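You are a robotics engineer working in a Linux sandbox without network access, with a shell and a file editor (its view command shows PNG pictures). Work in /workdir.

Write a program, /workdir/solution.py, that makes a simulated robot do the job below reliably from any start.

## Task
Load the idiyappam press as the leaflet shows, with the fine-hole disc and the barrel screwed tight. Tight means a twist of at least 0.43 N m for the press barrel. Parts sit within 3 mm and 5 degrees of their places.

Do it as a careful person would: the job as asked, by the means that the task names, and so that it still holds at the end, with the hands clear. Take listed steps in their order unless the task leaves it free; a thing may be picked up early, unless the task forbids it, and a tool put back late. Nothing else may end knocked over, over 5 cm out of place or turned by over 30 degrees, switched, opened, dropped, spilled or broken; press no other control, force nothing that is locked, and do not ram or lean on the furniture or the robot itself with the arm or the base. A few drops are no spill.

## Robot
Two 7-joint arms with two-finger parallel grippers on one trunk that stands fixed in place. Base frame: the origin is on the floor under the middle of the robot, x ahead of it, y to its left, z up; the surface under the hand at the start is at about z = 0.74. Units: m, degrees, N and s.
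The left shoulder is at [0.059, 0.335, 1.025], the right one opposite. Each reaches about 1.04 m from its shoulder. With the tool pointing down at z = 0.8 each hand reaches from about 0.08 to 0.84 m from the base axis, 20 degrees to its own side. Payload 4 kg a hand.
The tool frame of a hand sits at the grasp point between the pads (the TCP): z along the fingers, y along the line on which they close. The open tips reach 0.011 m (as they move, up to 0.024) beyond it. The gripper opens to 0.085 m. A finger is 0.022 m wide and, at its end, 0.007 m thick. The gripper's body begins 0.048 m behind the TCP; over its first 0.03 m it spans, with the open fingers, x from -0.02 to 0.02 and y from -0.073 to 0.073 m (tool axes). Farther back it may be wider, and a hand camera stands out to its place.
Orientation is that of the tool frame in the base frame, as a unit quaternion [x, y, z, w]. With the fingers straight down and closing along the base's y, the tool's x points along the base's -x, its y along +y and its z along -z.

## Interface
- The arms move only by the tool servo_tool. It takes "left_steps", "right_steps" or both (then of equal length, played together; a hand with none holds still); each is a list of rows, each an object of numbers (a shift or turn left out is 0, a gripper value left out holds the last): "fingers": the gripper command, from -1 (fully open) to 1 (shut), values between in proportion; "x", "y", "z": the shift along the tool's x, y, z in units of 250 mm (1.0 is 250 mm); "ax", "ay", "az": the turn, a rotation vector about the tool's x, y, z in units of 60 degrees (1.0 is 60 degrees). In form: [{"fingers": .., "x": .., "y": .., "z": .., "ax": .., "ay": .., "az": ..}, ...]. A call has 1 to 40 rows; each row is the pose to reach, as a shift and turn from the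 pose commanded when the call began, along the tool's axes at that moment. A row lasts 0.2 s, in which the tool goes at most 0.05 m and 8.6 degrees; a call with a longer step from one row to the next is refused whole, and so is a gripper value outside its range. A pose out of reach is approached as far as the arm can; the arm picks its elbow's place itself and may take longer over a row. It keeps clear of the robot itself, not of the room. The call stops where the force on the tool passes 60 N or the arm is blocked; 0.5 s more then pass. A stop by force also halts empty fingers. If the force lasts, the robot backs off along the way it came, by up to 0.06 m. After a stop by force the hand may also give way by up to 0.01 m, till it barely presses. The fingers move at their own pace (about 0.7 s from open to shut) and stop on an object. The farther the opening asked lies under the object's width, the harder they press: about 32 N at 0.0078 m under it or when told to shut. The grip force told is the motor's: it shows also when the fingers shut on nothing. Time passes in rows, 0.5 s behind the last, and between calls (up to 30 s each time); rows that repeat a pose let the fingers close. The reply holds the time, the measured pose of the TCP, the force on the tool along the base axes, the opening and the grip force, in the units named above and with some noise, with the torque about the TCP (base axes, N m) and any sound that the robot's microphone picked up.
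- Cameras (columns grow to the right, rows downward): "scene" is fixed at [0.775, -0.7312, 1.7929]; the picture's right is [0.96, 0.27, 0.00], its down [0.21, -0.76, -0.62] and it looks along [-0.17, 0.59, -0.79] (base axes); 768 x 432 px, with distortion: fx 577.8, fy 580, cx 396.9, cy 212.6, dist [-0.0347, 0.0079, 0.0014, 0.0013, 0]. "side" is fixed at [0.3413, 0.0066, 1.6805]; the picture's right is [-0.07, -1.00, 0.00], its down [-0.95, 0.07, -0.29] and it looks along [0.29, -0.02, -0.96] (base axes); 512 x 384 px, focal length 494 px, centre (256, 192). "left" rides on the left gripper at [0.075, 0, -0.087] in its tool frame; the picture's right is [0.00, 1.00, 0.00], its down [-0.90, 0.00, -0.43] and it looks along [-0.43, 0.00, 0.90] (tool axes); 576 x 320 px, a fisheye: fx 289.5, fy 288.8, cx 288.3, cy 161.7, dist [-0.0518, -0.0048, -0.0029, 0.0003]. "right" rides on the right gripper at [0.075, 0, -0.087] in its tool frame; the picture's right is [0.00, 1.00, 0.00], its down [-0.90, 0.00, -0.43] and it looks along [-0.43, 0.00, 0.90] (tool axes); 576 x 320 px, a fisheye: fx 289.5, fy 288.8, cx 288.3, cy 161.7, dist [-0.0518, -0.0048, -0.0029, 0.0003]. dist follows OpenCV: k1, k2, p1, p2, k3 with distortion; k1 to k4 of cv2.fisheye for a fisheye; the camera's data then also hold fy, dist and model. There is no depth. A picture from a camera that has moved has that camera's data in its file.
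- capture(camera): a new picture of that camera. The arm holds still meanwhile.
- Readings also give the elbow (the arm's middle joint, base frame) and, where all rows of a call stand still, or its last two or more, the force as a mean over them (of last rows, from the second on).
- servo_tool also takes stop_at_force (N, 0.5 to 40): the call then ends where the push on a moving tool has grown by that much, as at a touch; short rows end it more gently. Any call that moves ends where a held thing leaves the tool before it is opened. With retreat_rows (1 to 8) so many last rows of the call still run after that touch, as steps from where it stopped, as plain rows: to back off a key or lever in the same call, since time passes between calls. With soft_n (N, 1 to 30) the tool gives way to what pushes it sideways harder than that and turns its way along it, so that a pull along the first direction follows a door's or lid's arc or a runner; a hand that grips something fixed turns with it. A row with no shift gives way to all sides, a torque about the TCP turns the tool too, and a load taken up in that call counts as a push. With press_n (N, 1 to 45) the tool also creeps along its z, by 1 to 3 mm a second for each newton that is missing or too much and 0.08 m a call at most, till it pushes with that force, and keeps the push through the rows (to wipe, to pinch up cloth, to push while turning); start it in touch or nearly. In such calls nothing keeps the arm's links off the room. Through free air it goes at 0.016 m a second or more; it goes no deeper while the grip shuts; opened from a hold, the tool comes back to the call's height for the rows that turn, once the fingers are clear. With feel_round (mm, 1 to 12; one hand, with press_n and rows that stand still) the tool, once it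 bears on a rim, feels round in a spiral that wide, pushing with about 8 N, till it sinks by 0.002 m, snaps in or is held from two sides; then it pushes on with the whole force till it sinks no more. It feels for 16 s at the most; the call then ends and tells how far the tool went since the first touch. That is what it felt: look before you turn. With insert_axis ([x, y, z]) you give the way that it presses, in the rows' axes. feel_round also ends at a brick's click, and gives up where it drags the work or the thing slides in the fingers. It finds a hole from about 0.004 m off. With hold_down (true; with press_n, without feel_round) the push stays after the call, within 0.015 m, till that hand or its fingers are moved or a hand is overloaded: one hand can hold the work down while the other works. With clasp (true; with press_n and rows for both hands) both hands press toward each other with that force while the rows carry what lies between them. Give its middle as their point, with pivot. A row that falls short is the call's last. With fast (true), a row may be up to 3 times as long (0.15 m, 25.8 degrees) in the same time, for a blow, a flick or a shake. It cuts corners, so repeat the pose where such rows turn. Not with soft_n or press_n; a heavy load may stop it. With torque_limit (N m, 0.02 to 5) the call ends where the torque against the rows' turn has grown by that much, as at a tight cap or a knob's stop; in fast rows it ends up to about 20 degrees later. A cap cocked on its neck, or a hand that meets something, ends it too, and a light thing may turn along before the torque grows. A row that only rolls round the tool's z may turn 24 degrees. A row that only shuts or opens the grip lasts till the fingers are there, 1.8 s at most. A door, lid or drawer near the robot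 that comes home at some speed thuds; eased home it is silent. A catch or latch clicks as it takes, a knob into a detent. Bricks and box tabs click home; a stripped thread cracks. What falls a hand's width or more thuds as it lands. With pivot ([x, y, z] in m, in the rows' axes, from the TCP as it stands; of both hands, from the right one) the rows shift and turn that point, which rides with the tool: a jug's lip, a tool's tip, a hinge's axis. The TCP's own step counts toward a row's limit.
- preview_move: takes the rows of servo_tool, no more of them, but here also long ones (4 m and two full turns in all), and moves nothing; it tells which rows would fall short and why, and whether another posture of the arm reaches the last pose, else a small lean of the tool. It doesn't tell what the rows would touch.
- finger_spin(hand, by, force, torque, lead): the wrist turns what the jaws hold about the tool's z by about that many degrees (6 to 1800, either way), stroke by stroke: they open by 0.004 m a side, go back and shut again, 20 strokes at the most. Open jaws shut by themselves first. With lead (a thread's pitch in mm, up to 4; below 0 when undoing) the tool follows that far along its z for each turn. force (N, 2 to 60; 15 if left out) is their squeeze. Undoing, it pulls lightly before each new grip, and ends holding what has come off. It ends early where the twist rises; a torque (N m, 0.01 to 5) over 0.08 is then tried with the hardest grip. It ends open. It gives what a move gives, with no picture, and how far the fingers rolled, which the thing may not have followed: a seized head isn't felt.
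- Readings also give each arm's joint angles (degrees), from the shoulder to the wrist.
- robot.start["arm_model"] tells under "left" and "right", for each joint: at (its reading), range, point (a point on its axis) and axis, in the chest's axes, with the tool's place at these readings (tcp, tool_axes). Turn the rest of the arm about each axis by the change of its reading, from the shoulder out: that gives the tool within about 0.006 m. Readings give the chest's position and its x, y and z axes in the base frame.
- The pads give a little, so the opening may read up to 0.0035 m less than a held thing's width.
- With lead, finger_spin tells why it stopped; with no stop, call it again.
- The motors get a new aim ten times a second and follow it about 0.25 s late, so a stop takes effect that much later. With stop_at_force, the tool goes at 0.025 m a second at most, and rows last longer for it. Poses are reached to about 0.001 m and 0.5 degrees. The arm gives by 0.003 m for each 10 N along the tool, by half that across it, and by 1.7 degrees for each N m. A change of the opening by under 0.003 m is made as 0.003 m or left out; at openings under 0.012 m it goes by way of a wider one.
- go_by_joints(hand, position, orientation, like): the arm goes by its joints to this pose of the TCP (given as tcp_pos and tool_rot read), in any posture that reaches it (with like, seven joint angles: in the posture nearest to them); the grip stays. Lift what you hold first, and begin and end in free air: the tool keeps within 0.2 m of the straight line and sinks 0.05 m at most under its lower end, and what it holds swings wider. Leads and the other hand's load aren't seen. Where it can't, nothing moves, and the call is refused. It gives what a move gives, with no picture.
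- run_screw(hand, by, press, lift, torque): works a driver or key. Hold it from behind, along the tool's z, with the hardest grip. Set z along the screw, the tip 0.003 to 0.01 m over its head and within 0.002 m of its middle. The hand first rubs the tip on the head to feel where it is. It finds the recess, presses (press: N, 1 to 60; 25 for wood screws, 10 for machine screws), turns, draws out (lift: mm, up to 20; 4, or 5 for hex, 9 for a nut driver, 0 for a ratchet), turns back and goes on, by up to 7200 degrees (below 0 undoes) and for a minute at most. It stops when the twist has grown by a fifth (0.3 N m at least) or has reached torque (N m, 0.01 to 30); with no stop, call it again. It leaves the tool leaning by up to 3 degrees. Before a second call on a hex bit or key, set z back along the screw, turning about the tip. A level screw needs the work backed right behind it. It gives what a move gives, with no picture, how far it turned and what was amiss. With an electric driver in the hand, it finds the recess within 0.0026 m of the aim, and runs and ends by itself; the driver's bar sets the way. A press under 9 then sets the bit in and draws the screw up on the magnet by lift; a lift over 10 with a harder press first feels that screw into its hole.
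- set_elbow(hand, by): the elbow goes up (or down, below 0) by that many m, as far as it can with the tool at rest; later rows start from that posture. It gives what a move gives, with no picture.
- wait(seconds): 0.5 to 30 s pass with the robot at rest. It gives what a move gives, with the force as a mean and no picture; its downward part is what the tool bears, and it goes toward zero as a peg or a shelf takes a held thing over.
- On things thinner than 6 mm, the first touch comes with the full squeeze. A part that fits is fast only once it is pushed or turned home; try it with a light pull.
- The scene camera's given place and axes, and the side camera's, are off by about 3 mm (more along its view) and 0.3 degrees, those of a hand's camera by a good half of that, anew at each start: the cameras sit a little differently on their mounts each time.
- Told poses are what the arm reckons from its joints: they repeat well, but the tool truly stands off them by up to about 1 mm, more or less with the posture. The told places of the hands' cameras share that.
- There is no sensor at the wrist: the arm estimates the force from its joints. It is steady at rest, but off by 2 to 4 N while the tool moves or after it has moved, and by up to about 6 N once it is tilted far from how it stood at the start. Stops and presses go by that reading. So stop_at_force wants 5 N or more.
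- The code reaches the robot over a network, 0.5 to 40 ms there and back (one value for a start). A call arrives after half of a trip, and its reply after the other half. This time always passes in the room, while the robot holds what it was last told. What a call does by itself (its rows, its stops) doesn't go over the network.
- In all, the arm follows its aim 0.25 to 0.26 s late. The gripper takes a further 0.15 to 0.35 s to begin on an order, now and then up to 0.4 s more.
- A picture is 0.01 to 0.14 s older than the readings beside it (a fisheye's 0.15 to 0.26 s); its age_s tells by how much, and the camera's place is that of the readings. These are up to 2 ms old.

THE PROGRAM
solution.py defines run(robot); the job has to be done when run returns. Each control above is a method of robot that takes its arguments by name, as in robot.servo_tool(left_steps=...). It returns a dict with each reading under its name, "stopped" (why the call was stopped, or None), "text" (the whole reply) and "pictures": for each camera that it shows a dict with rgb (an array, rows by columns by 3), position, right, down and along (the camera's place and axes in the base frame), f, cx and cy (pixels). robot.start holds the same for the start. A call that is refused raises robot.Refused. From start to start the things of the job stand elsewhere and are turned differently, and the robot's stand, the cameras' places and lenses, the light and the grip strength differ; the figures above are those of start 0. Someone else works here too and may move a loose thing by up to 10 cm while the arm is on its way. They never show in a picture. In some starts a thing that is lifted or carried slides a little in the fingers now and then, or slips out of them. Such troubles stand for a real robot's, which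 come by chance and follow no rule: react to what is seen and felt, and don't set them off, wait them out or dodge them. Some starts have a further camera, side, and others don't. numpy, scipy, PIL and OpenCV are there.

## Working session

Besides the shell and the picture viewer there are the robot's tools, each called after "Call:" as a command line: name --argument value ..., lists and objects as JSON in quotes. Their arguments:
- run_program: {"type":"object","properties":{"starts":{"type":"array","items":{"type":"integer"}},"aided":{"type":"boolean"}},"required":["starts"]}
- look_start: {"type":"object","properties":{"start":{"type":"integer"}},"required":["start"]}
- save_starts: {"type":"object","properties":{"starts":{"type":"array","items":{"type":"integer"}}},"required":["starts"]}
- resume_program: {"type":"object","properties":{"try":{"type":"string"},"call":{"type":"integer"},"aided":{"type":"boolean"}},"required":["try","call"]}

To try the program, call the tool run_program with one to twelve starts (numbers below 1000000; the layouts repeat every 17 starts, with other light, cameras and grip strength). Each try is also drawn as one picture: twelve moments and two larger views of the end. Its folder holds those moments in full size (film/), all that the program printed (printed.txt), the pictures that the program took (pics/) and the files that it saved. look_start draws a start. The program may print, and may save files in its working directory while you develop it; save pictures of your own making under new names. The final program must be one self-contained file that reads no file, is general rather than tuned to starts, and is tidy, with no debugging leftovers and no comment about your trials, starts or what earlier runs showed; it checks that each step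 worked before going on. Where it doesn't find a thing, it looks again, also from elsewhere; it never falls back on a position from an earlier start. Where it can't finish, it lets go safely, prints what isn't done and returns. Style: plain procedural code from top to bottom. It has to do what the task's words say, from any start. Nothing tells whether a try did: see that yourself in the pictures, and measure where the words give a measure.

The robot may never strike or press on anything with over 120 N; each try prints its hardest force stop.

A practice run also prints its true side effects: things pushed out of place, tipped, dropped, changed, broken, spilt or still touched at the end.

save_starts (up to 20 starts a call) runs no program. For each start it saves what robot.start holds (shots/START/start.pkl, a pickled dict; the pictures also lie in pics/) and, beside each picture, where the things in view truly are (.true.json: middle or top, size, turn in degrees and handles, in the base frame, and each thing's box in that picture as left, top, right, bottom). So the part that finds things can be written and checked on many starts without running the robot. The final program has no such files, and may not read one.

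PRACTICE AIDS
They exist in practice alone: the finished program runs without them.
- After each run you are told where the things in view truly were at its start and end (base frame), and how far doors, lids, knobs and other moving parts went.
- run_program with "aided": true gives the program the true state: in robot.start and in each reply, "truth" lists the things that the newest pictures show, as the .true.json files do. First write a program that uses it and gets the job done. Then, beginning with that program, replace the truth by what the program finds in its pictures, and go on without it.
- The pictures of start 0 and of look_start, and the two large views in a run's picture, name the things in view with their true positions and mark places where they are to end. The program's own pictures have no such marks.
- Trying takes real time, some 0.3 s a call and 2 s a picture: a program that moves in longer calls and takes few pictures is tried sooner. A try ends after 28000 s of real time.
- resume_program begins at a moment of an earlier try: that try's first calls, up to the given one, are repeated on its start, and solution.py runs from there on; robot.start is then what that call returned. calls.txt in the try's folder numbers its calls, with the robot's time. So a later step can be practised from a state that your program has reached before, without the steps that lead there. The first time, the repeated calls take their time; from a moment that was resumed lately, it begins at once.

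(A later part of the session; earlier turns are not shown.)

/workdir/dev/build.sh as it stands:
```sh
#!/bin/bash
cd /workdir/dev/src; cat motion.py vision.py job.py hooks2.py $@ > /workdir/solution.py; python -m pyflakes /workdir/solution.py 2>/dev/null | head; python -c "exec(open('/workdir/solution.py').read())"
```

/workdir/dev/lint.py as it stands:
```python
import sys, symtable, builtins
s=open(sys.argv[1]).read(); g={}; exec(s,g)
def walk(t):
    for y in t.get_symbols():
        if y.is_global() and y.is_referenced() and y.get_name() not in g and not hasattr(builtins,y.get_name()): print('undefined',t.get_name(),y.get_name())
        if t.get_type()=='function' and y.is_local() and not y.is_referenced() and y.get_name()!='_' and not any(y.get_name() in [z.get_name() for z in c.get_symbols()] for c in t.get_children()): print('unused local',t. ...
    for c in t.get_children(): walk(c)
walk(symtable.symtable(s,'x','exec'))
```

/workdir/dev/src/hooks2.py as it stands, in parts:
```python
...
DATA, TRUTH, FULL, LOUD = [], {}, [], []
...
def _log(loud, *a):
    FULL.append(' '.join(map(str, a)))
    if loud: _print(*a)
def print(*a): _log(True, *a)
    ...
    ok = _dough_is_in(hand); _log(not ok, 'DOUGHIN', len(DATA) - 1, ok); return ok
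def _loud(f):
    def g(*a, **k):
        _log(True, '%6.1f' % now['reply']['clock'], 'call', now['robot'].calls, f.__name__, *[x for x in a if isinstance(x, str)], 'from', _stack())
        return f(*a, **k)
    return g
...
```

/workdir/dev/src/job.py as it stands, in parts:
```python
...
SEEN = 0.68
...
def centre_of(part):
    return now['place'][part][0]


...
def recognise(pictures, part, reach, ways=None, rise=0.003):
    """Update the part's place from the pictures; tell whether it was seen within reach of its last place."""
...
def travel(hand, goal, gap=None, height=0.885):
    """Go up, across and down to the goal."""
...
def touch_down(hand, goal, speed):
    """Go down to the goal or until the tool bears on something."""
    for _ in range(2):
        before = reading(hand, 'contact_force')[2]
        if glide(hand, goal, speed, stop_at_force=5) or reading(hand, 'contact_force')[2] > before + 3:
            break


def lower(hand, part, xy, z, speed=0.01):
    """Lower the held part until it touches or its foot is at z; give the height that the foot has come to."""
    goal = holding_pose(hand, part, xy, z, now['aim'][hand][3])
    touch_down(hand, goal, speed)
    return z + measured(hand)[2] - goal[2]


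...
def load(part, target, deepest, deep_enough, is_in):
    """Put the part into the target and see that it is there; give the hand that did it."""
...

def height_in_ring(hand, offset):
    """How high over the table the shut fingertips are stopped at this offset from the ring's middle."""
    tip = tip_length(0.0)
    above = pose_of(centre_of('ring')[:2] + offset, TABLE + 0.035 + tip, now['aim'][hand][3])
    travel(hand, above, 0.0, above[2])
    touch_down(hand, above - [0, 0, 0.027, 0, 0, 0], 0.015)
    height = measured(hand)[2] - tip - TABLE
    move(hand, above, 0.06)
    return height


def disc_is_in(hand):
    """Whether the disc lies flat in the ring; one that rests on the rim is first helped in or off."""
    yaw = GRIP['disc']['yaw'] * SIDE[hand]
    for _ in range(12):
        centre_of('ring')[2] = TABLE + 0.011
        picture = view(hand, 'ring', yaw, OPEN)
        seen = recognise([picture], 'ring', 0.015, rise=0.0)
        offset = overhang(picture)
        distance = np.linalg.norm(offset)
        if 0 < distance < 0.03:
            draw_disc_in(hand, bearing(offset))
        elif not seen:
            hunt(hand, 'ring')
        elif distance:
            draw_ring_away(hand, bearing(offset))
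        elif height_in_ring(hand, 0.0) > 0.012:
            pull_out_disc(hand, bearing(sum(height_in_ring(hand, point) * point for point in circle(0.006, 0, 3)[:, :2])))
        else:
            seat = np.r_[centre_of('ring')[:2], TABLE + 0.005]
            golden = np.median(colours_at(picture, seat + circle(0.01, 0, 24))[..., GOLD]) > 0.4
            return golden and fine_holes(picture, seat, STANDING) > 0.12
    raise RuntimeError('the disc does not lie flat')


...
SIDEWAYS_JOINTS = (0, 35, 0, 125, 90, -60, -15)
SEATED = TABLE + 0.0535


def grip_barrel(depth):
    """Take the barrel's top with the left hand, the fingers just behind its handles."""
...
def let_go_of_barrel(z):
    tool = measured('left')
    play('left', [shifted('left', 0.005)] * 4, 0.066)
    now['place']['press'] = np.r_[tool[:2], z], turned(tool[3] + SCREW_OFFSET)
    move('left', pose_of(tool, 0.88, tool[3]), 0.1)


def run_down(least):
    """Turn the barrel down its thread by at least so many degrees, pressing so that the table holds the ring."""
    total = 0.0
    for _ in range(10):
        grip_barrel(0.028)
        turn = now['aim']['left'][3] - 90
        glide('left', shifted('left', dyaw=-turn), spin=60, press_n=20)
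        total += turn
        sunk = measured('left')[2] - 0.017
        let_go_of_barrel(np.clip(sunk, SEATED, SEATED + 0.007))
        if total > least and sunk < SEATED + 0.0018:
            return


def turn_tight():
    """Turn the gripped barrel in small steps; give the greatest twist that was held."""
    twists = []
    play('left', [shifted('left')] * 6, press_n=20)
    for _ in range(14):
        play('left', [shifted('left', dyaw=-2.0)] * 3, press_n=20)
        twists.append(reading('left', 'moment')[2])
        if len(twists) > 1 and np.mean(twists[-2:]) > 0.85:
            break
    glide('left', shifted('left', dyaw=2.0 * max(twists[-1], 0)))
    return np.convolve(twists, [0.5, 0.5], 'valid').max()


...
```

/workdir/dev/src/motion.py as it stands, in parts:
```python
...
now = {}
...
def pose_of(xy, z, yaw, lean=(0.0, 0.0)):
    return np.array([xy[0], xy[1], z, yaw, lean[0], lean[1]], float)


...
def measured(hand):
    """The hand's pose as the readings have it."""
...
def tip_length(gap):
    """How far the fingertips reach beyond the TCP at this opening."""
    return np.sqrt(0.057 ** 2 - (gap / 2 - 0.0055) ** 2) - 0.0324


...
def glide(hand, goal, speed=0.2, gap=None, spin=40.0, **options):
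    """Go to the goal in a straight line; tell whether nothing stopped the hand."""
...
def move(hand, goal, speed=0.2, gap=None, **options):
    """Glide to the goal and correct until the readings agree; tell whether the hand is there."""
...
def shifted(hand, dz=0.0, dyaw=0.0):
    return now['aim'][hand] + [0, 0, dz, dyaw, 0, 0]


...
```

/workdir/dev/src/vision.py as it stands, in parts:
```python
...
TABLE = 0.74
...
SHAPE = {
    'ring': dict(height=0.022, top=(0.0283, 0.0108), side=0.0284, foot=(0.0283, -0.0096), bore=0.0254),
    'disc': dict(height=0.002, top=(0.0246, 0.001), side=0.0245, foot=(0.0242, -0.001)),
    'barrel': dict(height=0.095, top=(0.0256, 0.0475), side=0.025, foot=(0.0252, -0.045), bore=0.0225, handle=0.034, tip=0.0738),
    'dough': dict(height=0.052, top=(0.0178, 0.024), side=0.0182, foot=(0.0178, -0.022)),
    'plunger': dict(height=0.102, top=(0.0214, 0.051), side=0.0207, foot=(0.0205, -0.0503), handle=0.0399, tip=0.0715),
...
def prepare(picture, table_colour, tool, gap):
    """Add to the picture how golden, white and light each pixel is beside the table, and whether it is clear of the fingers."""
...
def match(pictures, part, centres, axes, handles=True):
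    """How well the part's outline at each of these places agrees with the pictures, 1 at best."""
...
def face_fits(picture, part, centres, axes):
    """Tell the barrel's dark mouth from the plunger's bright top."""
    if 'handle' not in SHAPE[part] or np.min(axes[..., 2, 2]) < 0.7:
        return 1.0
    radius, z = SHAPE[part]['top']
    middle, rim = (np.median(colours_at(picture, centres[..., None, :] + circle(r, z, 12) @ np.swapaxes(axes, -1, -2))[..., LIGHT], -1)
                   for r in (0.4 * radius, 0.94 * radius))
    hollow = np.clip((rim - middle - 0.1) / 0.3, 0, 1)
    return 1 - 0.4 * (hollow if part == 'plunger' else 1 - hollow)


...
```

```bash
cd /workdir/runs; grep -E "run_down|STANDS|LOWERED barrel" 071_start1080/full.txt | grep -E "^SEEN|^UNSEEN|press_n|STANDS|LOWERED|fingers<grip" | cut -c1-175; echo; grep -E "run_down|STANDS|LOWERED barrel" 071_start1081/full.txt | grep -E "^SEEN|^UNSEEN|press_n|STANDS|LOWERED" | cut -c1-175; python - <<'EOF'
import pickle,cv2,numpy as np
ims=[]
for r,i in (('071_start1086',132),('071_start1086',143),('071_start1080',75),('071_start1080',78)):
    D=pickle.load(open(r+'/data.pkl','rb'))
    im=cv2.imdecode(D[i]['png'],1)
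    cv2.putText(im,'%s %d %s'%(r[-4:],i,D[i]['tag'][:30]),(5,15),0,0.5,(0,255,255),1)
    ims.append(im)
cv2.imwrite('/tmp/m.png',np.vstack([np.hstack(ims[i:i+2]) for i in range(0,4,2)]))
EOF
```

```text
LOWERED barrel 0.7515
STANDS barrel True [0.4505 0.     0.798 ] err [-1.5 -2.  -2. ] foot err [-1.5 -2. ] yaw err 0.3 tilt 0.0/0
SEEN 69 press 0.015 [0.4517 0.0006 0.7995] err [-0.3 -1.4 -0.5] foot err [-0.3 -1.4] yaw err 0.2 tilt 0.0/0 m 0.99 grip_barrel<run_down<screw_barrel
   243.6 L fingers<grip_barrel<run_down<screw_barrel [0.4517 0.0006 0.819 ] [225.2   0.    0. ] err [-0.1  0.3  0.1] [-0.4 -0.2  0.2] gap 0.05 38.7 F [0.2, 0.9, 1.5] Mz 0.11 E
   247.8 L run_down<screw_barrel [0.4517 0.0006 0.819 ] [90.  0.  0.] err [-0.1 -0.  -1.5] [-0.2  0.1 -0.1] gap 0.05 38.4 F [-5.8, 3.0, 19.6] Mz 0.05 E [0.17 0.01 1.27] [ 72  
SEEN 70 press 0.015 [0.4519 0.0013 0.8005] err [-0.1 -0.7  1.5] foot err [-0.1 -0.7] yaw err 0.1 tilt 0.0/0 m 0.90 grip_barrel<run_down<screw_barrel
   262.0 L fingers<grip_barrel<run_down<screw_barrel [0.4519 0.0013 0.82  ] [271.1   0.    0. ] err [-0.2 -0.2 -0.4] [ 0.2 -0.1  0.2] gap 0.05 38.2 F [0.5, -0.5, 2.1] Mz 0.01 
   267.4 L run_down<screw_barrel [0.4519 0.0013 0.82  ] [90.  0.  0.] err [-0.1 -0.8 -2.1] [ 0.2  0.1 -0.2] gap 0.05 39.1 F [-4.0, 2.4, 19.9] Mz 0.2 E [0.18 0.02 1.29] [ 70  5
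SEEN 71 press 0.015 [0.4519 0.0022 0.8005] err [-0.1  0.2  2.5] foot err [-0.1  0.2] yaw err -0.3 tilt 0.0/0 m 0.84 grip_barrel<run_down<screw_barrel
   281.6 L fingers<grip_barrel<run_down<screw_barrel [0.4519 0.0022 0.82  ] [270.7   0.    0. ] err [-0.1  0.3 -0.4] [ 0.4 -0.2 -0.3] gap 0.05 38.2 F [-0.7, 0.0, 0.8] Mz -0.05
   286.9 L run_down<screw_barrel [0.4519 0.0022 0.82  ] [90.  0.  0.] err [-0.1 -2.8 -2.2] [ 0.5  0.1 -0.4] gap 0.05 38.0 F [-3.8, 0.8, 21.0] Mz 0.09 E [0.18 0.02 1.28] [ 71  
SEEN 72 press 0.015 [0.4524 0.0026 0.8005] err [0.4 0.6 3.5] foot err [0.4 0.6] yaw err 0.2 tilt 0.0/0 m 0.81 grip_barrel<run_down<screw_barrel
   301.2 L fingers<grip_barrel<run_down<screw_barrel [0.4524 0.0026 0.82  ] [270.2   0.    0. ] err [-0.1 -0.7 -0.4] [ 0.3  0.1 -0.1] gap 0.05 38.4 F [-0.5, 0.3, 1.4] Mz 0.19 
   306.5 L run_down<screw_barrel [0.4524 0.0026 0.82  ] [90.  0.  0.] err [-0.1 -2.6 -1.7] [ 0.2  0.  -0.6] gap 0.05 39.4 F [-4.8, 0.6, 18.9] Mz 0.09 E [0.18 0.01 1.28] [ 71  
SEEN 73 press 0.015 [0.4527 0.0028 0.8005] err [0.7 0.8 4.5] foot err [0.7 0.8] yaw err 0.4 tilt 0.0/0 m 0.77 grip_barrel<run_down<screw_barrel
   320.8 L fingers<grip_barrel<run_down<screw_barrel [0.4527 0.0028 0.82  ] [270.4   0.    0. ] err [-0.4  0.6 -0.5] [0.1 0.2 0. ] gap 0.05 38.4 F [0.0, 0.8, 0.8] Mz 0.05 E [ 
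   326.1 L run_down<screw_barrel [0.4527 0.0028 0.82  ] [90.  0.  0.] err [-0.2 -4.3 -2.4] [-0.2  0.1 -0.6] gap 0.05 38.7 F [-3.9, -1.8, 19.6] Mz 0.15 E [0.18 0.03 1.29] [ 69 
SEEN 74 press 0.015 [0.4531 0.0033 0.8005] err [0.1 1.3 5.5] foot err [0.1 1.3] yaw err -0.2 tilt 0.0/0 m 0.72 grip_barrel<run_down<screw_barrel
   340.4 L fingers<grip_barrel<run_down<screw_barrel [0.4531 0.0033 0.82  ] [270.8   0.    0. ] err [-0.4  0.  -0.3] [-0.2  0.2  0. ] gap 0.05 38.9 F [-0.9, 0.3, 1.4] Mz -0.04
   345.8 L run_down<screw_barrel [0.4531 0.0033 0.82  ] [90.  0.  0.] err [-0.3 -4.6 -1.9] [ 0.   0.2 -0.7] gap 0.05 38.5 F [-4.0, -3.0, 21.4] Mz 0.02 E [0.18 0.03 1.29] [ 69 
UNSEEN 75 press 0.015 [ 0.4528 -0.0013  0.8005] err [-0.2 -3.3  6.5] foot err [-0.2 -3.3] yaw err -1.0 tilt 0.0/0 m 0.31 grip_barrel<run_down<screw_barrel
SEEN 77 press 0.14 [0.4527 0.0004 0.79  ] err [-0.3 -1.6 -4. ] foot err [-0.3 -1.6] yaw err -0.0 tilt 0.0/0 m 0.89 hunt<grip_barrel<run_down<screw_barrel
SEEN 78 press 0.015 [0.4534 0.0034 0.8005] err [0.4 1.4 6.5] foot err [0.4 1.4] yaw err -0.0 tilt 0.0/0 m 0.68 grip_barrel<run_down<screw_barrel
   377.8 L fingers<grip_barrel<run_down<screw_barrel [0.4534 0.0034 0.82  ] [271.   0.   0.] err [ 0.1 -0.1  0.1] [-0.   0.1 -0.2] gap 0.05 38.3 F [-0.6, 0.9, 2.5] Mz 0.04 E [
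   383.1 L run_down<screw_barrel [0.4534 0.0034 0.82  ] [90.  0.  0.] err [ 4.1 -3.4 -6.7] [ 0.4  0.7 -1. ] gap 0.0492 36.2 F [-0.6, -0.4, 19.7] Mz 0.2 E [0.19 0.03 1.29] [ 68
SEEN 79 press 0.015 [0.4575 0.0022 0.7963] err [0.5 0.2 2.3] foot err [0.5 0.2] yaw err 0.3 tilt 0.0/0 m 0.83 grip_barrel<run_down<screw_barrel
   398.1 L fingers<grip_barrel<run_down<screw_barrel [0.4575 0.0022 0.8158] [279.3   0.    0. ] err [-0.1 -0.4  0.1] [-0.2 -0.   0.2] gap 0.05 38.7 F [-1.5, 1.4, 1.9] Mz 0.04 
   403.9 L run_down<screw_barrel [0.4575 0.0022 0.8158] [90.  0.  0.] err [ 2.2 -4.9 -4.6] [ 0.2  0.  -0.8] gap 0.0492 36.2 F [-2.8, -1.5, 23.1] Mz -0.16 E [0.2  0.03 1.29] [ 
STANDS plunger True [0.4594 0.0008 0.8469] err [-0.6 -0.2 -2.1] foot err [-0.6 -0.2] yaw err 0.0 tilt 0.0/0

LOWERED barrel 0.7495
STANDS barrel True [0.4457 0.0006 0.7964] err [-1.3 -1.4 -3.6] foot err [-1.3 -1.4] yaw err 0.1 tilt 0.0/0
SEEN 60 press 0.015 [ 0.4482 -0.      0.7995] err [ 1.2 -2.  -0.5] foot err [ 1.2 -2. ] yaw err 0.1 tilt 0.0/0 m 0.98 grip_barrel<run_down<screw_barrel
   212.0 L run_down<screw_barrel [ 0.4482 -0.      0.819 ] [90.  0.  0.] err [-0.3 -0.4 -2.9] [ 0.   0.2 -0.2] gap 0.0496 32.2 F [-7.1, 1.5, 21.3] Mz 0.29 E [0.19 0.04 1.3 ] [
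SEEN 61 press 0.015 [0.4489 0.0003 0.7991] err [0.9 0.3 0.1] foot err [0.9 0.3] yaw err 0.1 tilt 0.0/0 m 0.94 grip_barrel<run_down<screw_barrel
   231.7 L run_down<screw_barrel [0.4489 0.0003 0.8186] [90.  0.  0.] err [-0.5 -1.3 -3.7] [0.2 0.2 0.1] gap 0.0496 32.2 F [-5.3, 2.2, 19.9] Mz 0.29 E [0.2  0.05 1.3 ] [ 66  4
SEEN 62 press 0.015 [ 0.4497 -0.0002  0.7979] err [ 0.7 -0.2 -0.1] foot err [ 0.7 -0.2] yaw err -0.4 tilt 0.0/0 m 0.96 grip_barrel<run_down<screw_barrel
   251.4 L run_down<screw_barrel [ 0.4497 -0.0002  0.8174] [90.  0.  0.] err [ 0.7 -0.  -3.5] [ 0.4 -0.1  0.1] gap 0.0496 32.4 F [-4.2, 5.5, 19.4] Mz 0.14 E [0.2  0.05 1.3 ] [
SEEN 63 press 0.015 [0.4511 0.     0.7969] err [ 1.1  0.  -0.1] foot err [1.1 0. ] yaw err 0.2 tilt 0.0/0 m 0.91 grip_barrel<run_down<screw_barrel
   271.6 L run_down<screw_barrel [0.4511 0.     0.8164] [90.  0.  0.] err [ 0.1 -0.8 -3.2] [0.2 0.2 0. ] gap 0.0496 32.5 F [-6.5, 2.6, 18.1] Mz 0.29 E [0.19 0.03 1.29] [ 68  5
SEEN 64 press 0.015 [ 0.4524 -0.      0.7962] err [ 1.4 -0.   0.2] foot err [ 1.4 -0. ] yaw err -0.6 tilt 0.0/0 m 0.94 grip_barrel<run_down<screw_barrel
   291.4 L run_down<screw_barrel [ 0.4524 -0.      0.8157] [90.  0.  0.] err [ 0.5 -1.7 -3.5] [ 0.   0.2 -0.3] gap 0.0496 32.4 F [-4.3, 1.0, 19.7] Mz 0.28 E [0.2  0.04 1.3 ] [
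SEEN 65 press 0.015 [ 0.454  -0.      0.7952] err [1.  1.  0.2] foot err [1. 1.] yaw err -0.1 tilt 0.0/0 m 0.92 grip_barrel<run_down<screw_barrel
   311.1 L run_down<screw_barrel [ 0.454  -0.      0.8147] [90.  0.  0.] err [ 0.4 -1.9 -3.5] [-0.2  0.4 -0.2] gap 0.0496 32.3 F [-4.3, 1.9, 20.0] Mz 0.26 E [0.19 0.03 1.29] [
SEEN 66 press 0.015 [ 0.4557 -0.0007  0.7942] err [0.7 0.3 0.2] foot err [0.7 0.3] yaw err -0.1 tilt 0.0/0 m 0.92 grip_barrel<run_down<screw_barrel
   331.6 L run_down<screw_barrel [ 0.4557 -0.0007  0.8137] [90.  0.  0.] err [ 2.1 -1.5 -2.9] [ 0.2  0.4 -0.2] gap 0.0496 32.4 F [-1.4, -0.3, 19.2] Mz 0.18 E [0.2  0.04 1.3 ] 
STANDS plunger True [ 0.4595 -0.0009  0.8461] err [-0.5  0.1 -2.9] foot err [-0.5  0.1] yaw err 0.4 tilt 0.0/0
```

View /tmp/m.png

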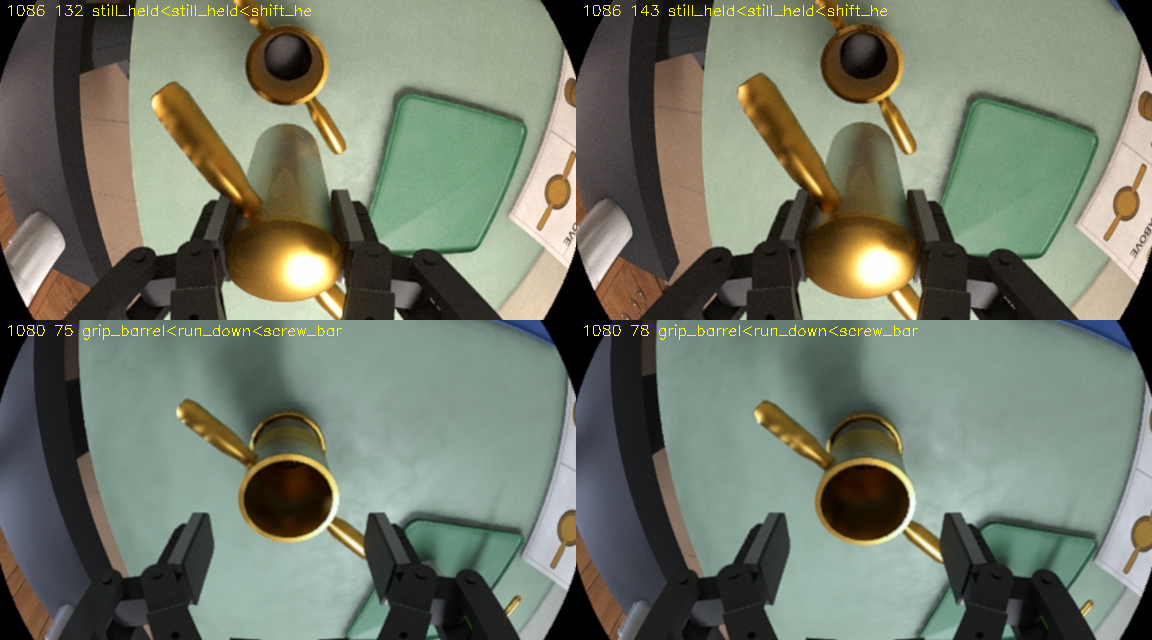

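```bash
cd /workdir/runs; cat > /tmp/pchk.py <<'EOF'
import glob,pickle,sys,os,re
exec(open('/workdir/dev/src/motion.py').read()+open('/workdir/dev/src/vision.py').read()+open('/workdir/dev/src/job.py').read())
ff=face_fits
rows=[];zrows=[]
for f in sorted(glob.glob('/workdir/runs/0[5-7]*_start*/data.pkl')):
    try: D=pickle.load(open(f,'rb')); L=open(f[:-8]+'full.txt').read().split('\n')
    except Exception: continue
    ids=set()
    for l in L:
        m=re.match(r'(UN)?SEEN (\d+) press 0.01[25] .* err \[([^\]]*)\] foot.* m ([-\d.]+) (\S+)',l)
        if not m: continue
        if m.group(5).startswith('bring_over'): ids.add((int(m.group(2)),'P' if 'plunger' in m.group(5) else 'D'))
        elif 'grip_barrel' in m.group(5): zrows.append((float(m.group(3).split()[2]),float(m.group(4)),f[14:-9],m.group(2)))
    ids|={(i,'I') for i,d in enumerate(D) if 'dough_is_in' in d['tag']}
    for i,kind in sorted(ids):
        d=D[i]
        if 'state' not in d: continue
        pic=dict(d); pic['rgb']=cv2.imdecode(d['png'],1)[:,:,::-1]
        prepare(pic,d['T'],d['pose'],d['gap'])
        now.clear(); now.update(pickle.loads(d['state']))
        face_fits=lambda *a:1.0
        ok=recognise([pic],'press',0.012,rise=0.0 if kind!='I' else 0.003)
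        m0=match([pic],'press',*now['place']['press'])
        face_fits=ff
        m1=match([pic],'press',*now['place']['press'])
        rows.append((kind,round(float(m1),2),round(float(m0),2),ok,f[14:-9],i))
for kind in 'DIP':
    R=[r for r in rows if r[0]==kind]
    print(kind,len(R),'with face',np.percentile([r[1] for r in R],[0,5,25,50]),'without',np.percentile([r[2] for r in R],[0,5,25,50]))
    for r in sorted(R,key=lambda r:r[1])[:6]: print('  ',r)
z=np.array([r[:2] for r in zrows]); print(len(z),'z err pct',np.percentile(z[:,0],[0,1,10,50,90,99,100]))
for r in sorted(zrows,key=lambda r:r[1])[:14]: print(r)
EOF
python /tmp/pchk.py
```

```text
D 128 with face [0.8  0.87 0.92 0.94] without [0.8  0.87 0.92 0.94]
   ('D', 0.8, 0.8, True, '052_start169', 75)
   ('D', 0.82, 0.82, True, '055_start184', 99)
   ('D', 0.83, 0.83, True, '057_start1008', 80)
   ('D', 0.84, 0.84, True, '071_start1087', 70)
   ('D', 0.86, 0.86, True, '063_start1018', 76)
   ('D', 0.87, 0.87, True, '054_start175', 76)
I 128 with face [0.49   0.8435 0.9    0.92  ] without [0.57   0.8435 0.9    0.92  ]
   ('I', 0.49, 0.6, False, '070_start1078', 87)
   ('I', 0.52, 0.57, False, '070_start1077', 81)
   ('I', 0.62, 0.62, False, '070_start1073', 72)
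   ('I', 0.8, 0.8, True, '056_start196', 73)
   ('I', 0.82, 0.82, True, '063_start1035', 77)
   ('I', 0.83, 0.83, True, '063_start1018', 77)
P 128 with face [0.07 0.93 0.94 0.95] without [0.07 0.93 0.94 0.95]
   ('P', 0.07, 0.07, False, '070_start1075', 127)
   ('P', 0.41, 0.69, False, '070_start1077', 97)
   ('P', 0.41, 0.68, False, '070_start1078', 117)
   ('P', 0.65, 0.93, True, '071_start1086', 132)
   ('P', 0.78, 0.92, True, '071_start1086', 143)
   ('P', 0.93, 0.93, True, '052_start154', 116)
1035 z err pct [-1.1 -0.5 -0.5  0.3  1.2  5.5  6.5]
(6.5, 0.3, '058_start1023', '57')
(6.5, 0.31, '071_start1080', '75')
(6.5, 0.68, '071_start1080', '78')
(6.5, 0.7, '058_start1023', '60')
(5.3, 0.72, '058_start1023', '56')
(5.5, 0.72, '071_start1080', '74')
(5.5, 0.74, '056_start1004', '61')
(5.8, 0.75, '054_start178', '66')
(6.5, 0.76, '054_start175', '62')
(0.4, 0.76, '055_start188', '59')
(5.5, 0.76, '055_start193', '78')
(4.5, 0.76, '056_start1004', '60')
(3.9, 0.76, '056_start1004', '63')
(-0.0, 0.77, '055_start188', '55')
```

```bash
cd /workdir/runs; cat > /tmp/zchk.py <<'EOF'
import glob,re,collections,numpy as np
seqs=collections.Counter(); ex={}
for f in sorted(glob.glob('/workdir/runs/0[5-7]*_start*/full.txt')):
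    L=open(f).read().split('\n'); z=None; seq=[]; tw=[]; total=0; yaw=None
    for l in L:
        m=re.match(r'SEEN (\d+) press 0.015 \[([^\]]*)\] err \[([^\]]*)\] foot.* m ([-\d.]+) (\S+)',l)
        if m and 'grip_barrel' in m.group(5):
            z=round(float(m.group(2).split()[2])*1000-float(m.group(3).split()[2]))-794
            seq.append(('T' if 'tighten' in m.group(5) else '')+str(z))
        m=re.match(r'TWIST (\S+)',l)
        if m: tw.append(float(m.group(1)))
    if seq:
        k=' '.join(seq); seqs[k]+=1; ex.setdefault(k,[]).append((f[14:-9].replace('_start','_'),tw))
for k,n in seqs.most_common(): print(n,k,ex[k][:3] if n<6 else '')
EOF
python /tmp/zchk.py; grep -m3 "grip_barrel<" 071_start1081/full.txt | cut -c1-200;  grep "SEEN.*grip_barrel<" 071_start1081/full.txt | tail -1
```

```text
108 6 5 4 3 2 1 0 T0 
7 6 5 4 3 2 1 0 0 T0 
6 6 5 4 3 2 1 0 T0 0 0 T0 
2 6 5 4 3 2 1 0 0 0 0 T0 [('051_153', [0.88]), ('071_1086', [0.89])]
1 6 5 4 3 2 1 0 0 0 T0 [('051_158', [0.7])]
1 6 5 4 3 2 1 1 T0 [('058_1015', [0.87])]
   199.8 L travel<grip_barrel<run_down<screw_barrel [0.3933 0.0282 0.897 ] [180.1   0.    0. ] err [-0.6 -0.5  0.2] [ 0.   0.1 -0.1] gap 0.068 0.1 F [-0.8, -1.1, 0.1] Mz 0.09 E [0.09 0.01 1.29] [ 86  
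   201.8 L travel<grip_barrel<run_down<screw_barrel [0.4457 0.0006 0.88  ] [224.1   0.    0. ] err [-0.  -0.  -0.3] [0.1 0.1 0.3] gap 0.0708 0.0 F [-1.1, -0.2, 0.8] Mz 0.02 E [ 0.14 -0.03  1.23] [ 80 
PIC 60 call 174 grip_barrel<run_down<screw_barrel
SEEN 67 press 0.015 [ 0.4595 -0.0013  0.7938] err [ 1.5 -0.3 -0.2] foot err [ 1.5 -0.3] yaw err 0.0 tilt 0.0/0 m 0.91 grip_barrel<tighten<tighten<screw_barrel
```

```bash
cd /workdir/dev/src; cp job.py job_071.py; cp vision.py vision_071.py; cp motion.py motion_071.py; python - <<'EOF'
s=open('job.py').read()
def rep(old,new):
    global s
    assert s.count(old)==1, old
    s=s.replace(old,new)
a=s.index('def height_in_ring'); b=s.index('def disc_is_in')
s=s[:a]+'''def height_in_ring(hand, offset):
    """How high over the table the shut fingertips are stopped at this offset from the ring's middle."""
    return feel_height(hand, centre_of('ring')[:2] + offset, 0.0, TABLE + 0.035, TABLE + 0.008) - TABLE


'''+s[b:]
rep('''def lower(hand, part, xy, z, speed=0.01):''','''def feel_height(hand, xy, gap, high, low):
    """The height between these two at which the fingertips, at this opening, are stopped over this place."""
    tip = tip_length(gap)
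    above = pose_of(xy, high + tip, now['aim'][hand][3])
    travel(hand, above, gap, above[2])
    touch_down(hand, pose_of(xy, low + tip, above[3]), 0.015)
    height = measured(hand)[2] - tip
    move(hand, above, 0.06)
    return height


def lower(hand, part, xy, z, speed=0.01):''')
a=s.index('def run_down'); b=s.index('def turn_tight')
s=s[:a]+'''def run_down(degrees):
    """Turn the barrel by so many degrees and on till its rim is felt to be down, pressing so that the table holds the ring."""
    for _ in range(14):
        grip_barrel(0.028)
        turn = now['aim']['left'][3] - 90
        glide('left', shifted('left', dyaw=-turn), spin=60, press_n=20)
        let_go_of_barrel(max(SEATED, centre_of('press')[2] - PITCH * turn / 360))
        degrees -= turn
        if degrees < 0:
            rim = feel_height('left', centre_of('press'), 0.04, TABLE + 0.117, TABLE + 0.097)
            centre_of('press')[2] = max(SEATED, rim - SHAPE['press']['height'] / 2)
            if centre_of('press')[2] < SEATED + 0.0025:
                return
    raise RuntimeError('the barrel does not go down its thread')


'''+s[b:]
rep('''SEATED = TABLE + 0.0535
''','''SEATED = TABLE + 0.0535
PITCH = 0.002
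''')
open('job.py','w').write(s)
s=open('vision.py').read()
rep("""    if 'handle' not in SHAPE[part] or np.min(axes[..., 2, 2]) < 0.7:""","""    if part not in ('barrel', 'plunger') or np.min(axes[..., 2, 2]) < 0.7:""")
open('vision.py','w').write(s)
s=open('hooks2.py').read()
rep("def _loud(f):","""_feel = feel_height
def feel_height(hand, xy, gap, high, low):
    h = _feel(hand, xy, gap, high, low); _log(gap > 0 or h > TABLE + 0.012, 'FELT %.1f' % (1000 * (h - TABLE)), TRUTH.get('barrel', {}).get('centre') if gap else ''); return h
def _loud(f):""")
open('hooks2.py','w').write(s)
EOF
../build.sh; python ../lint.py /workdir/solution.py | grep -v "unused local"
```

```text
(no output)
```

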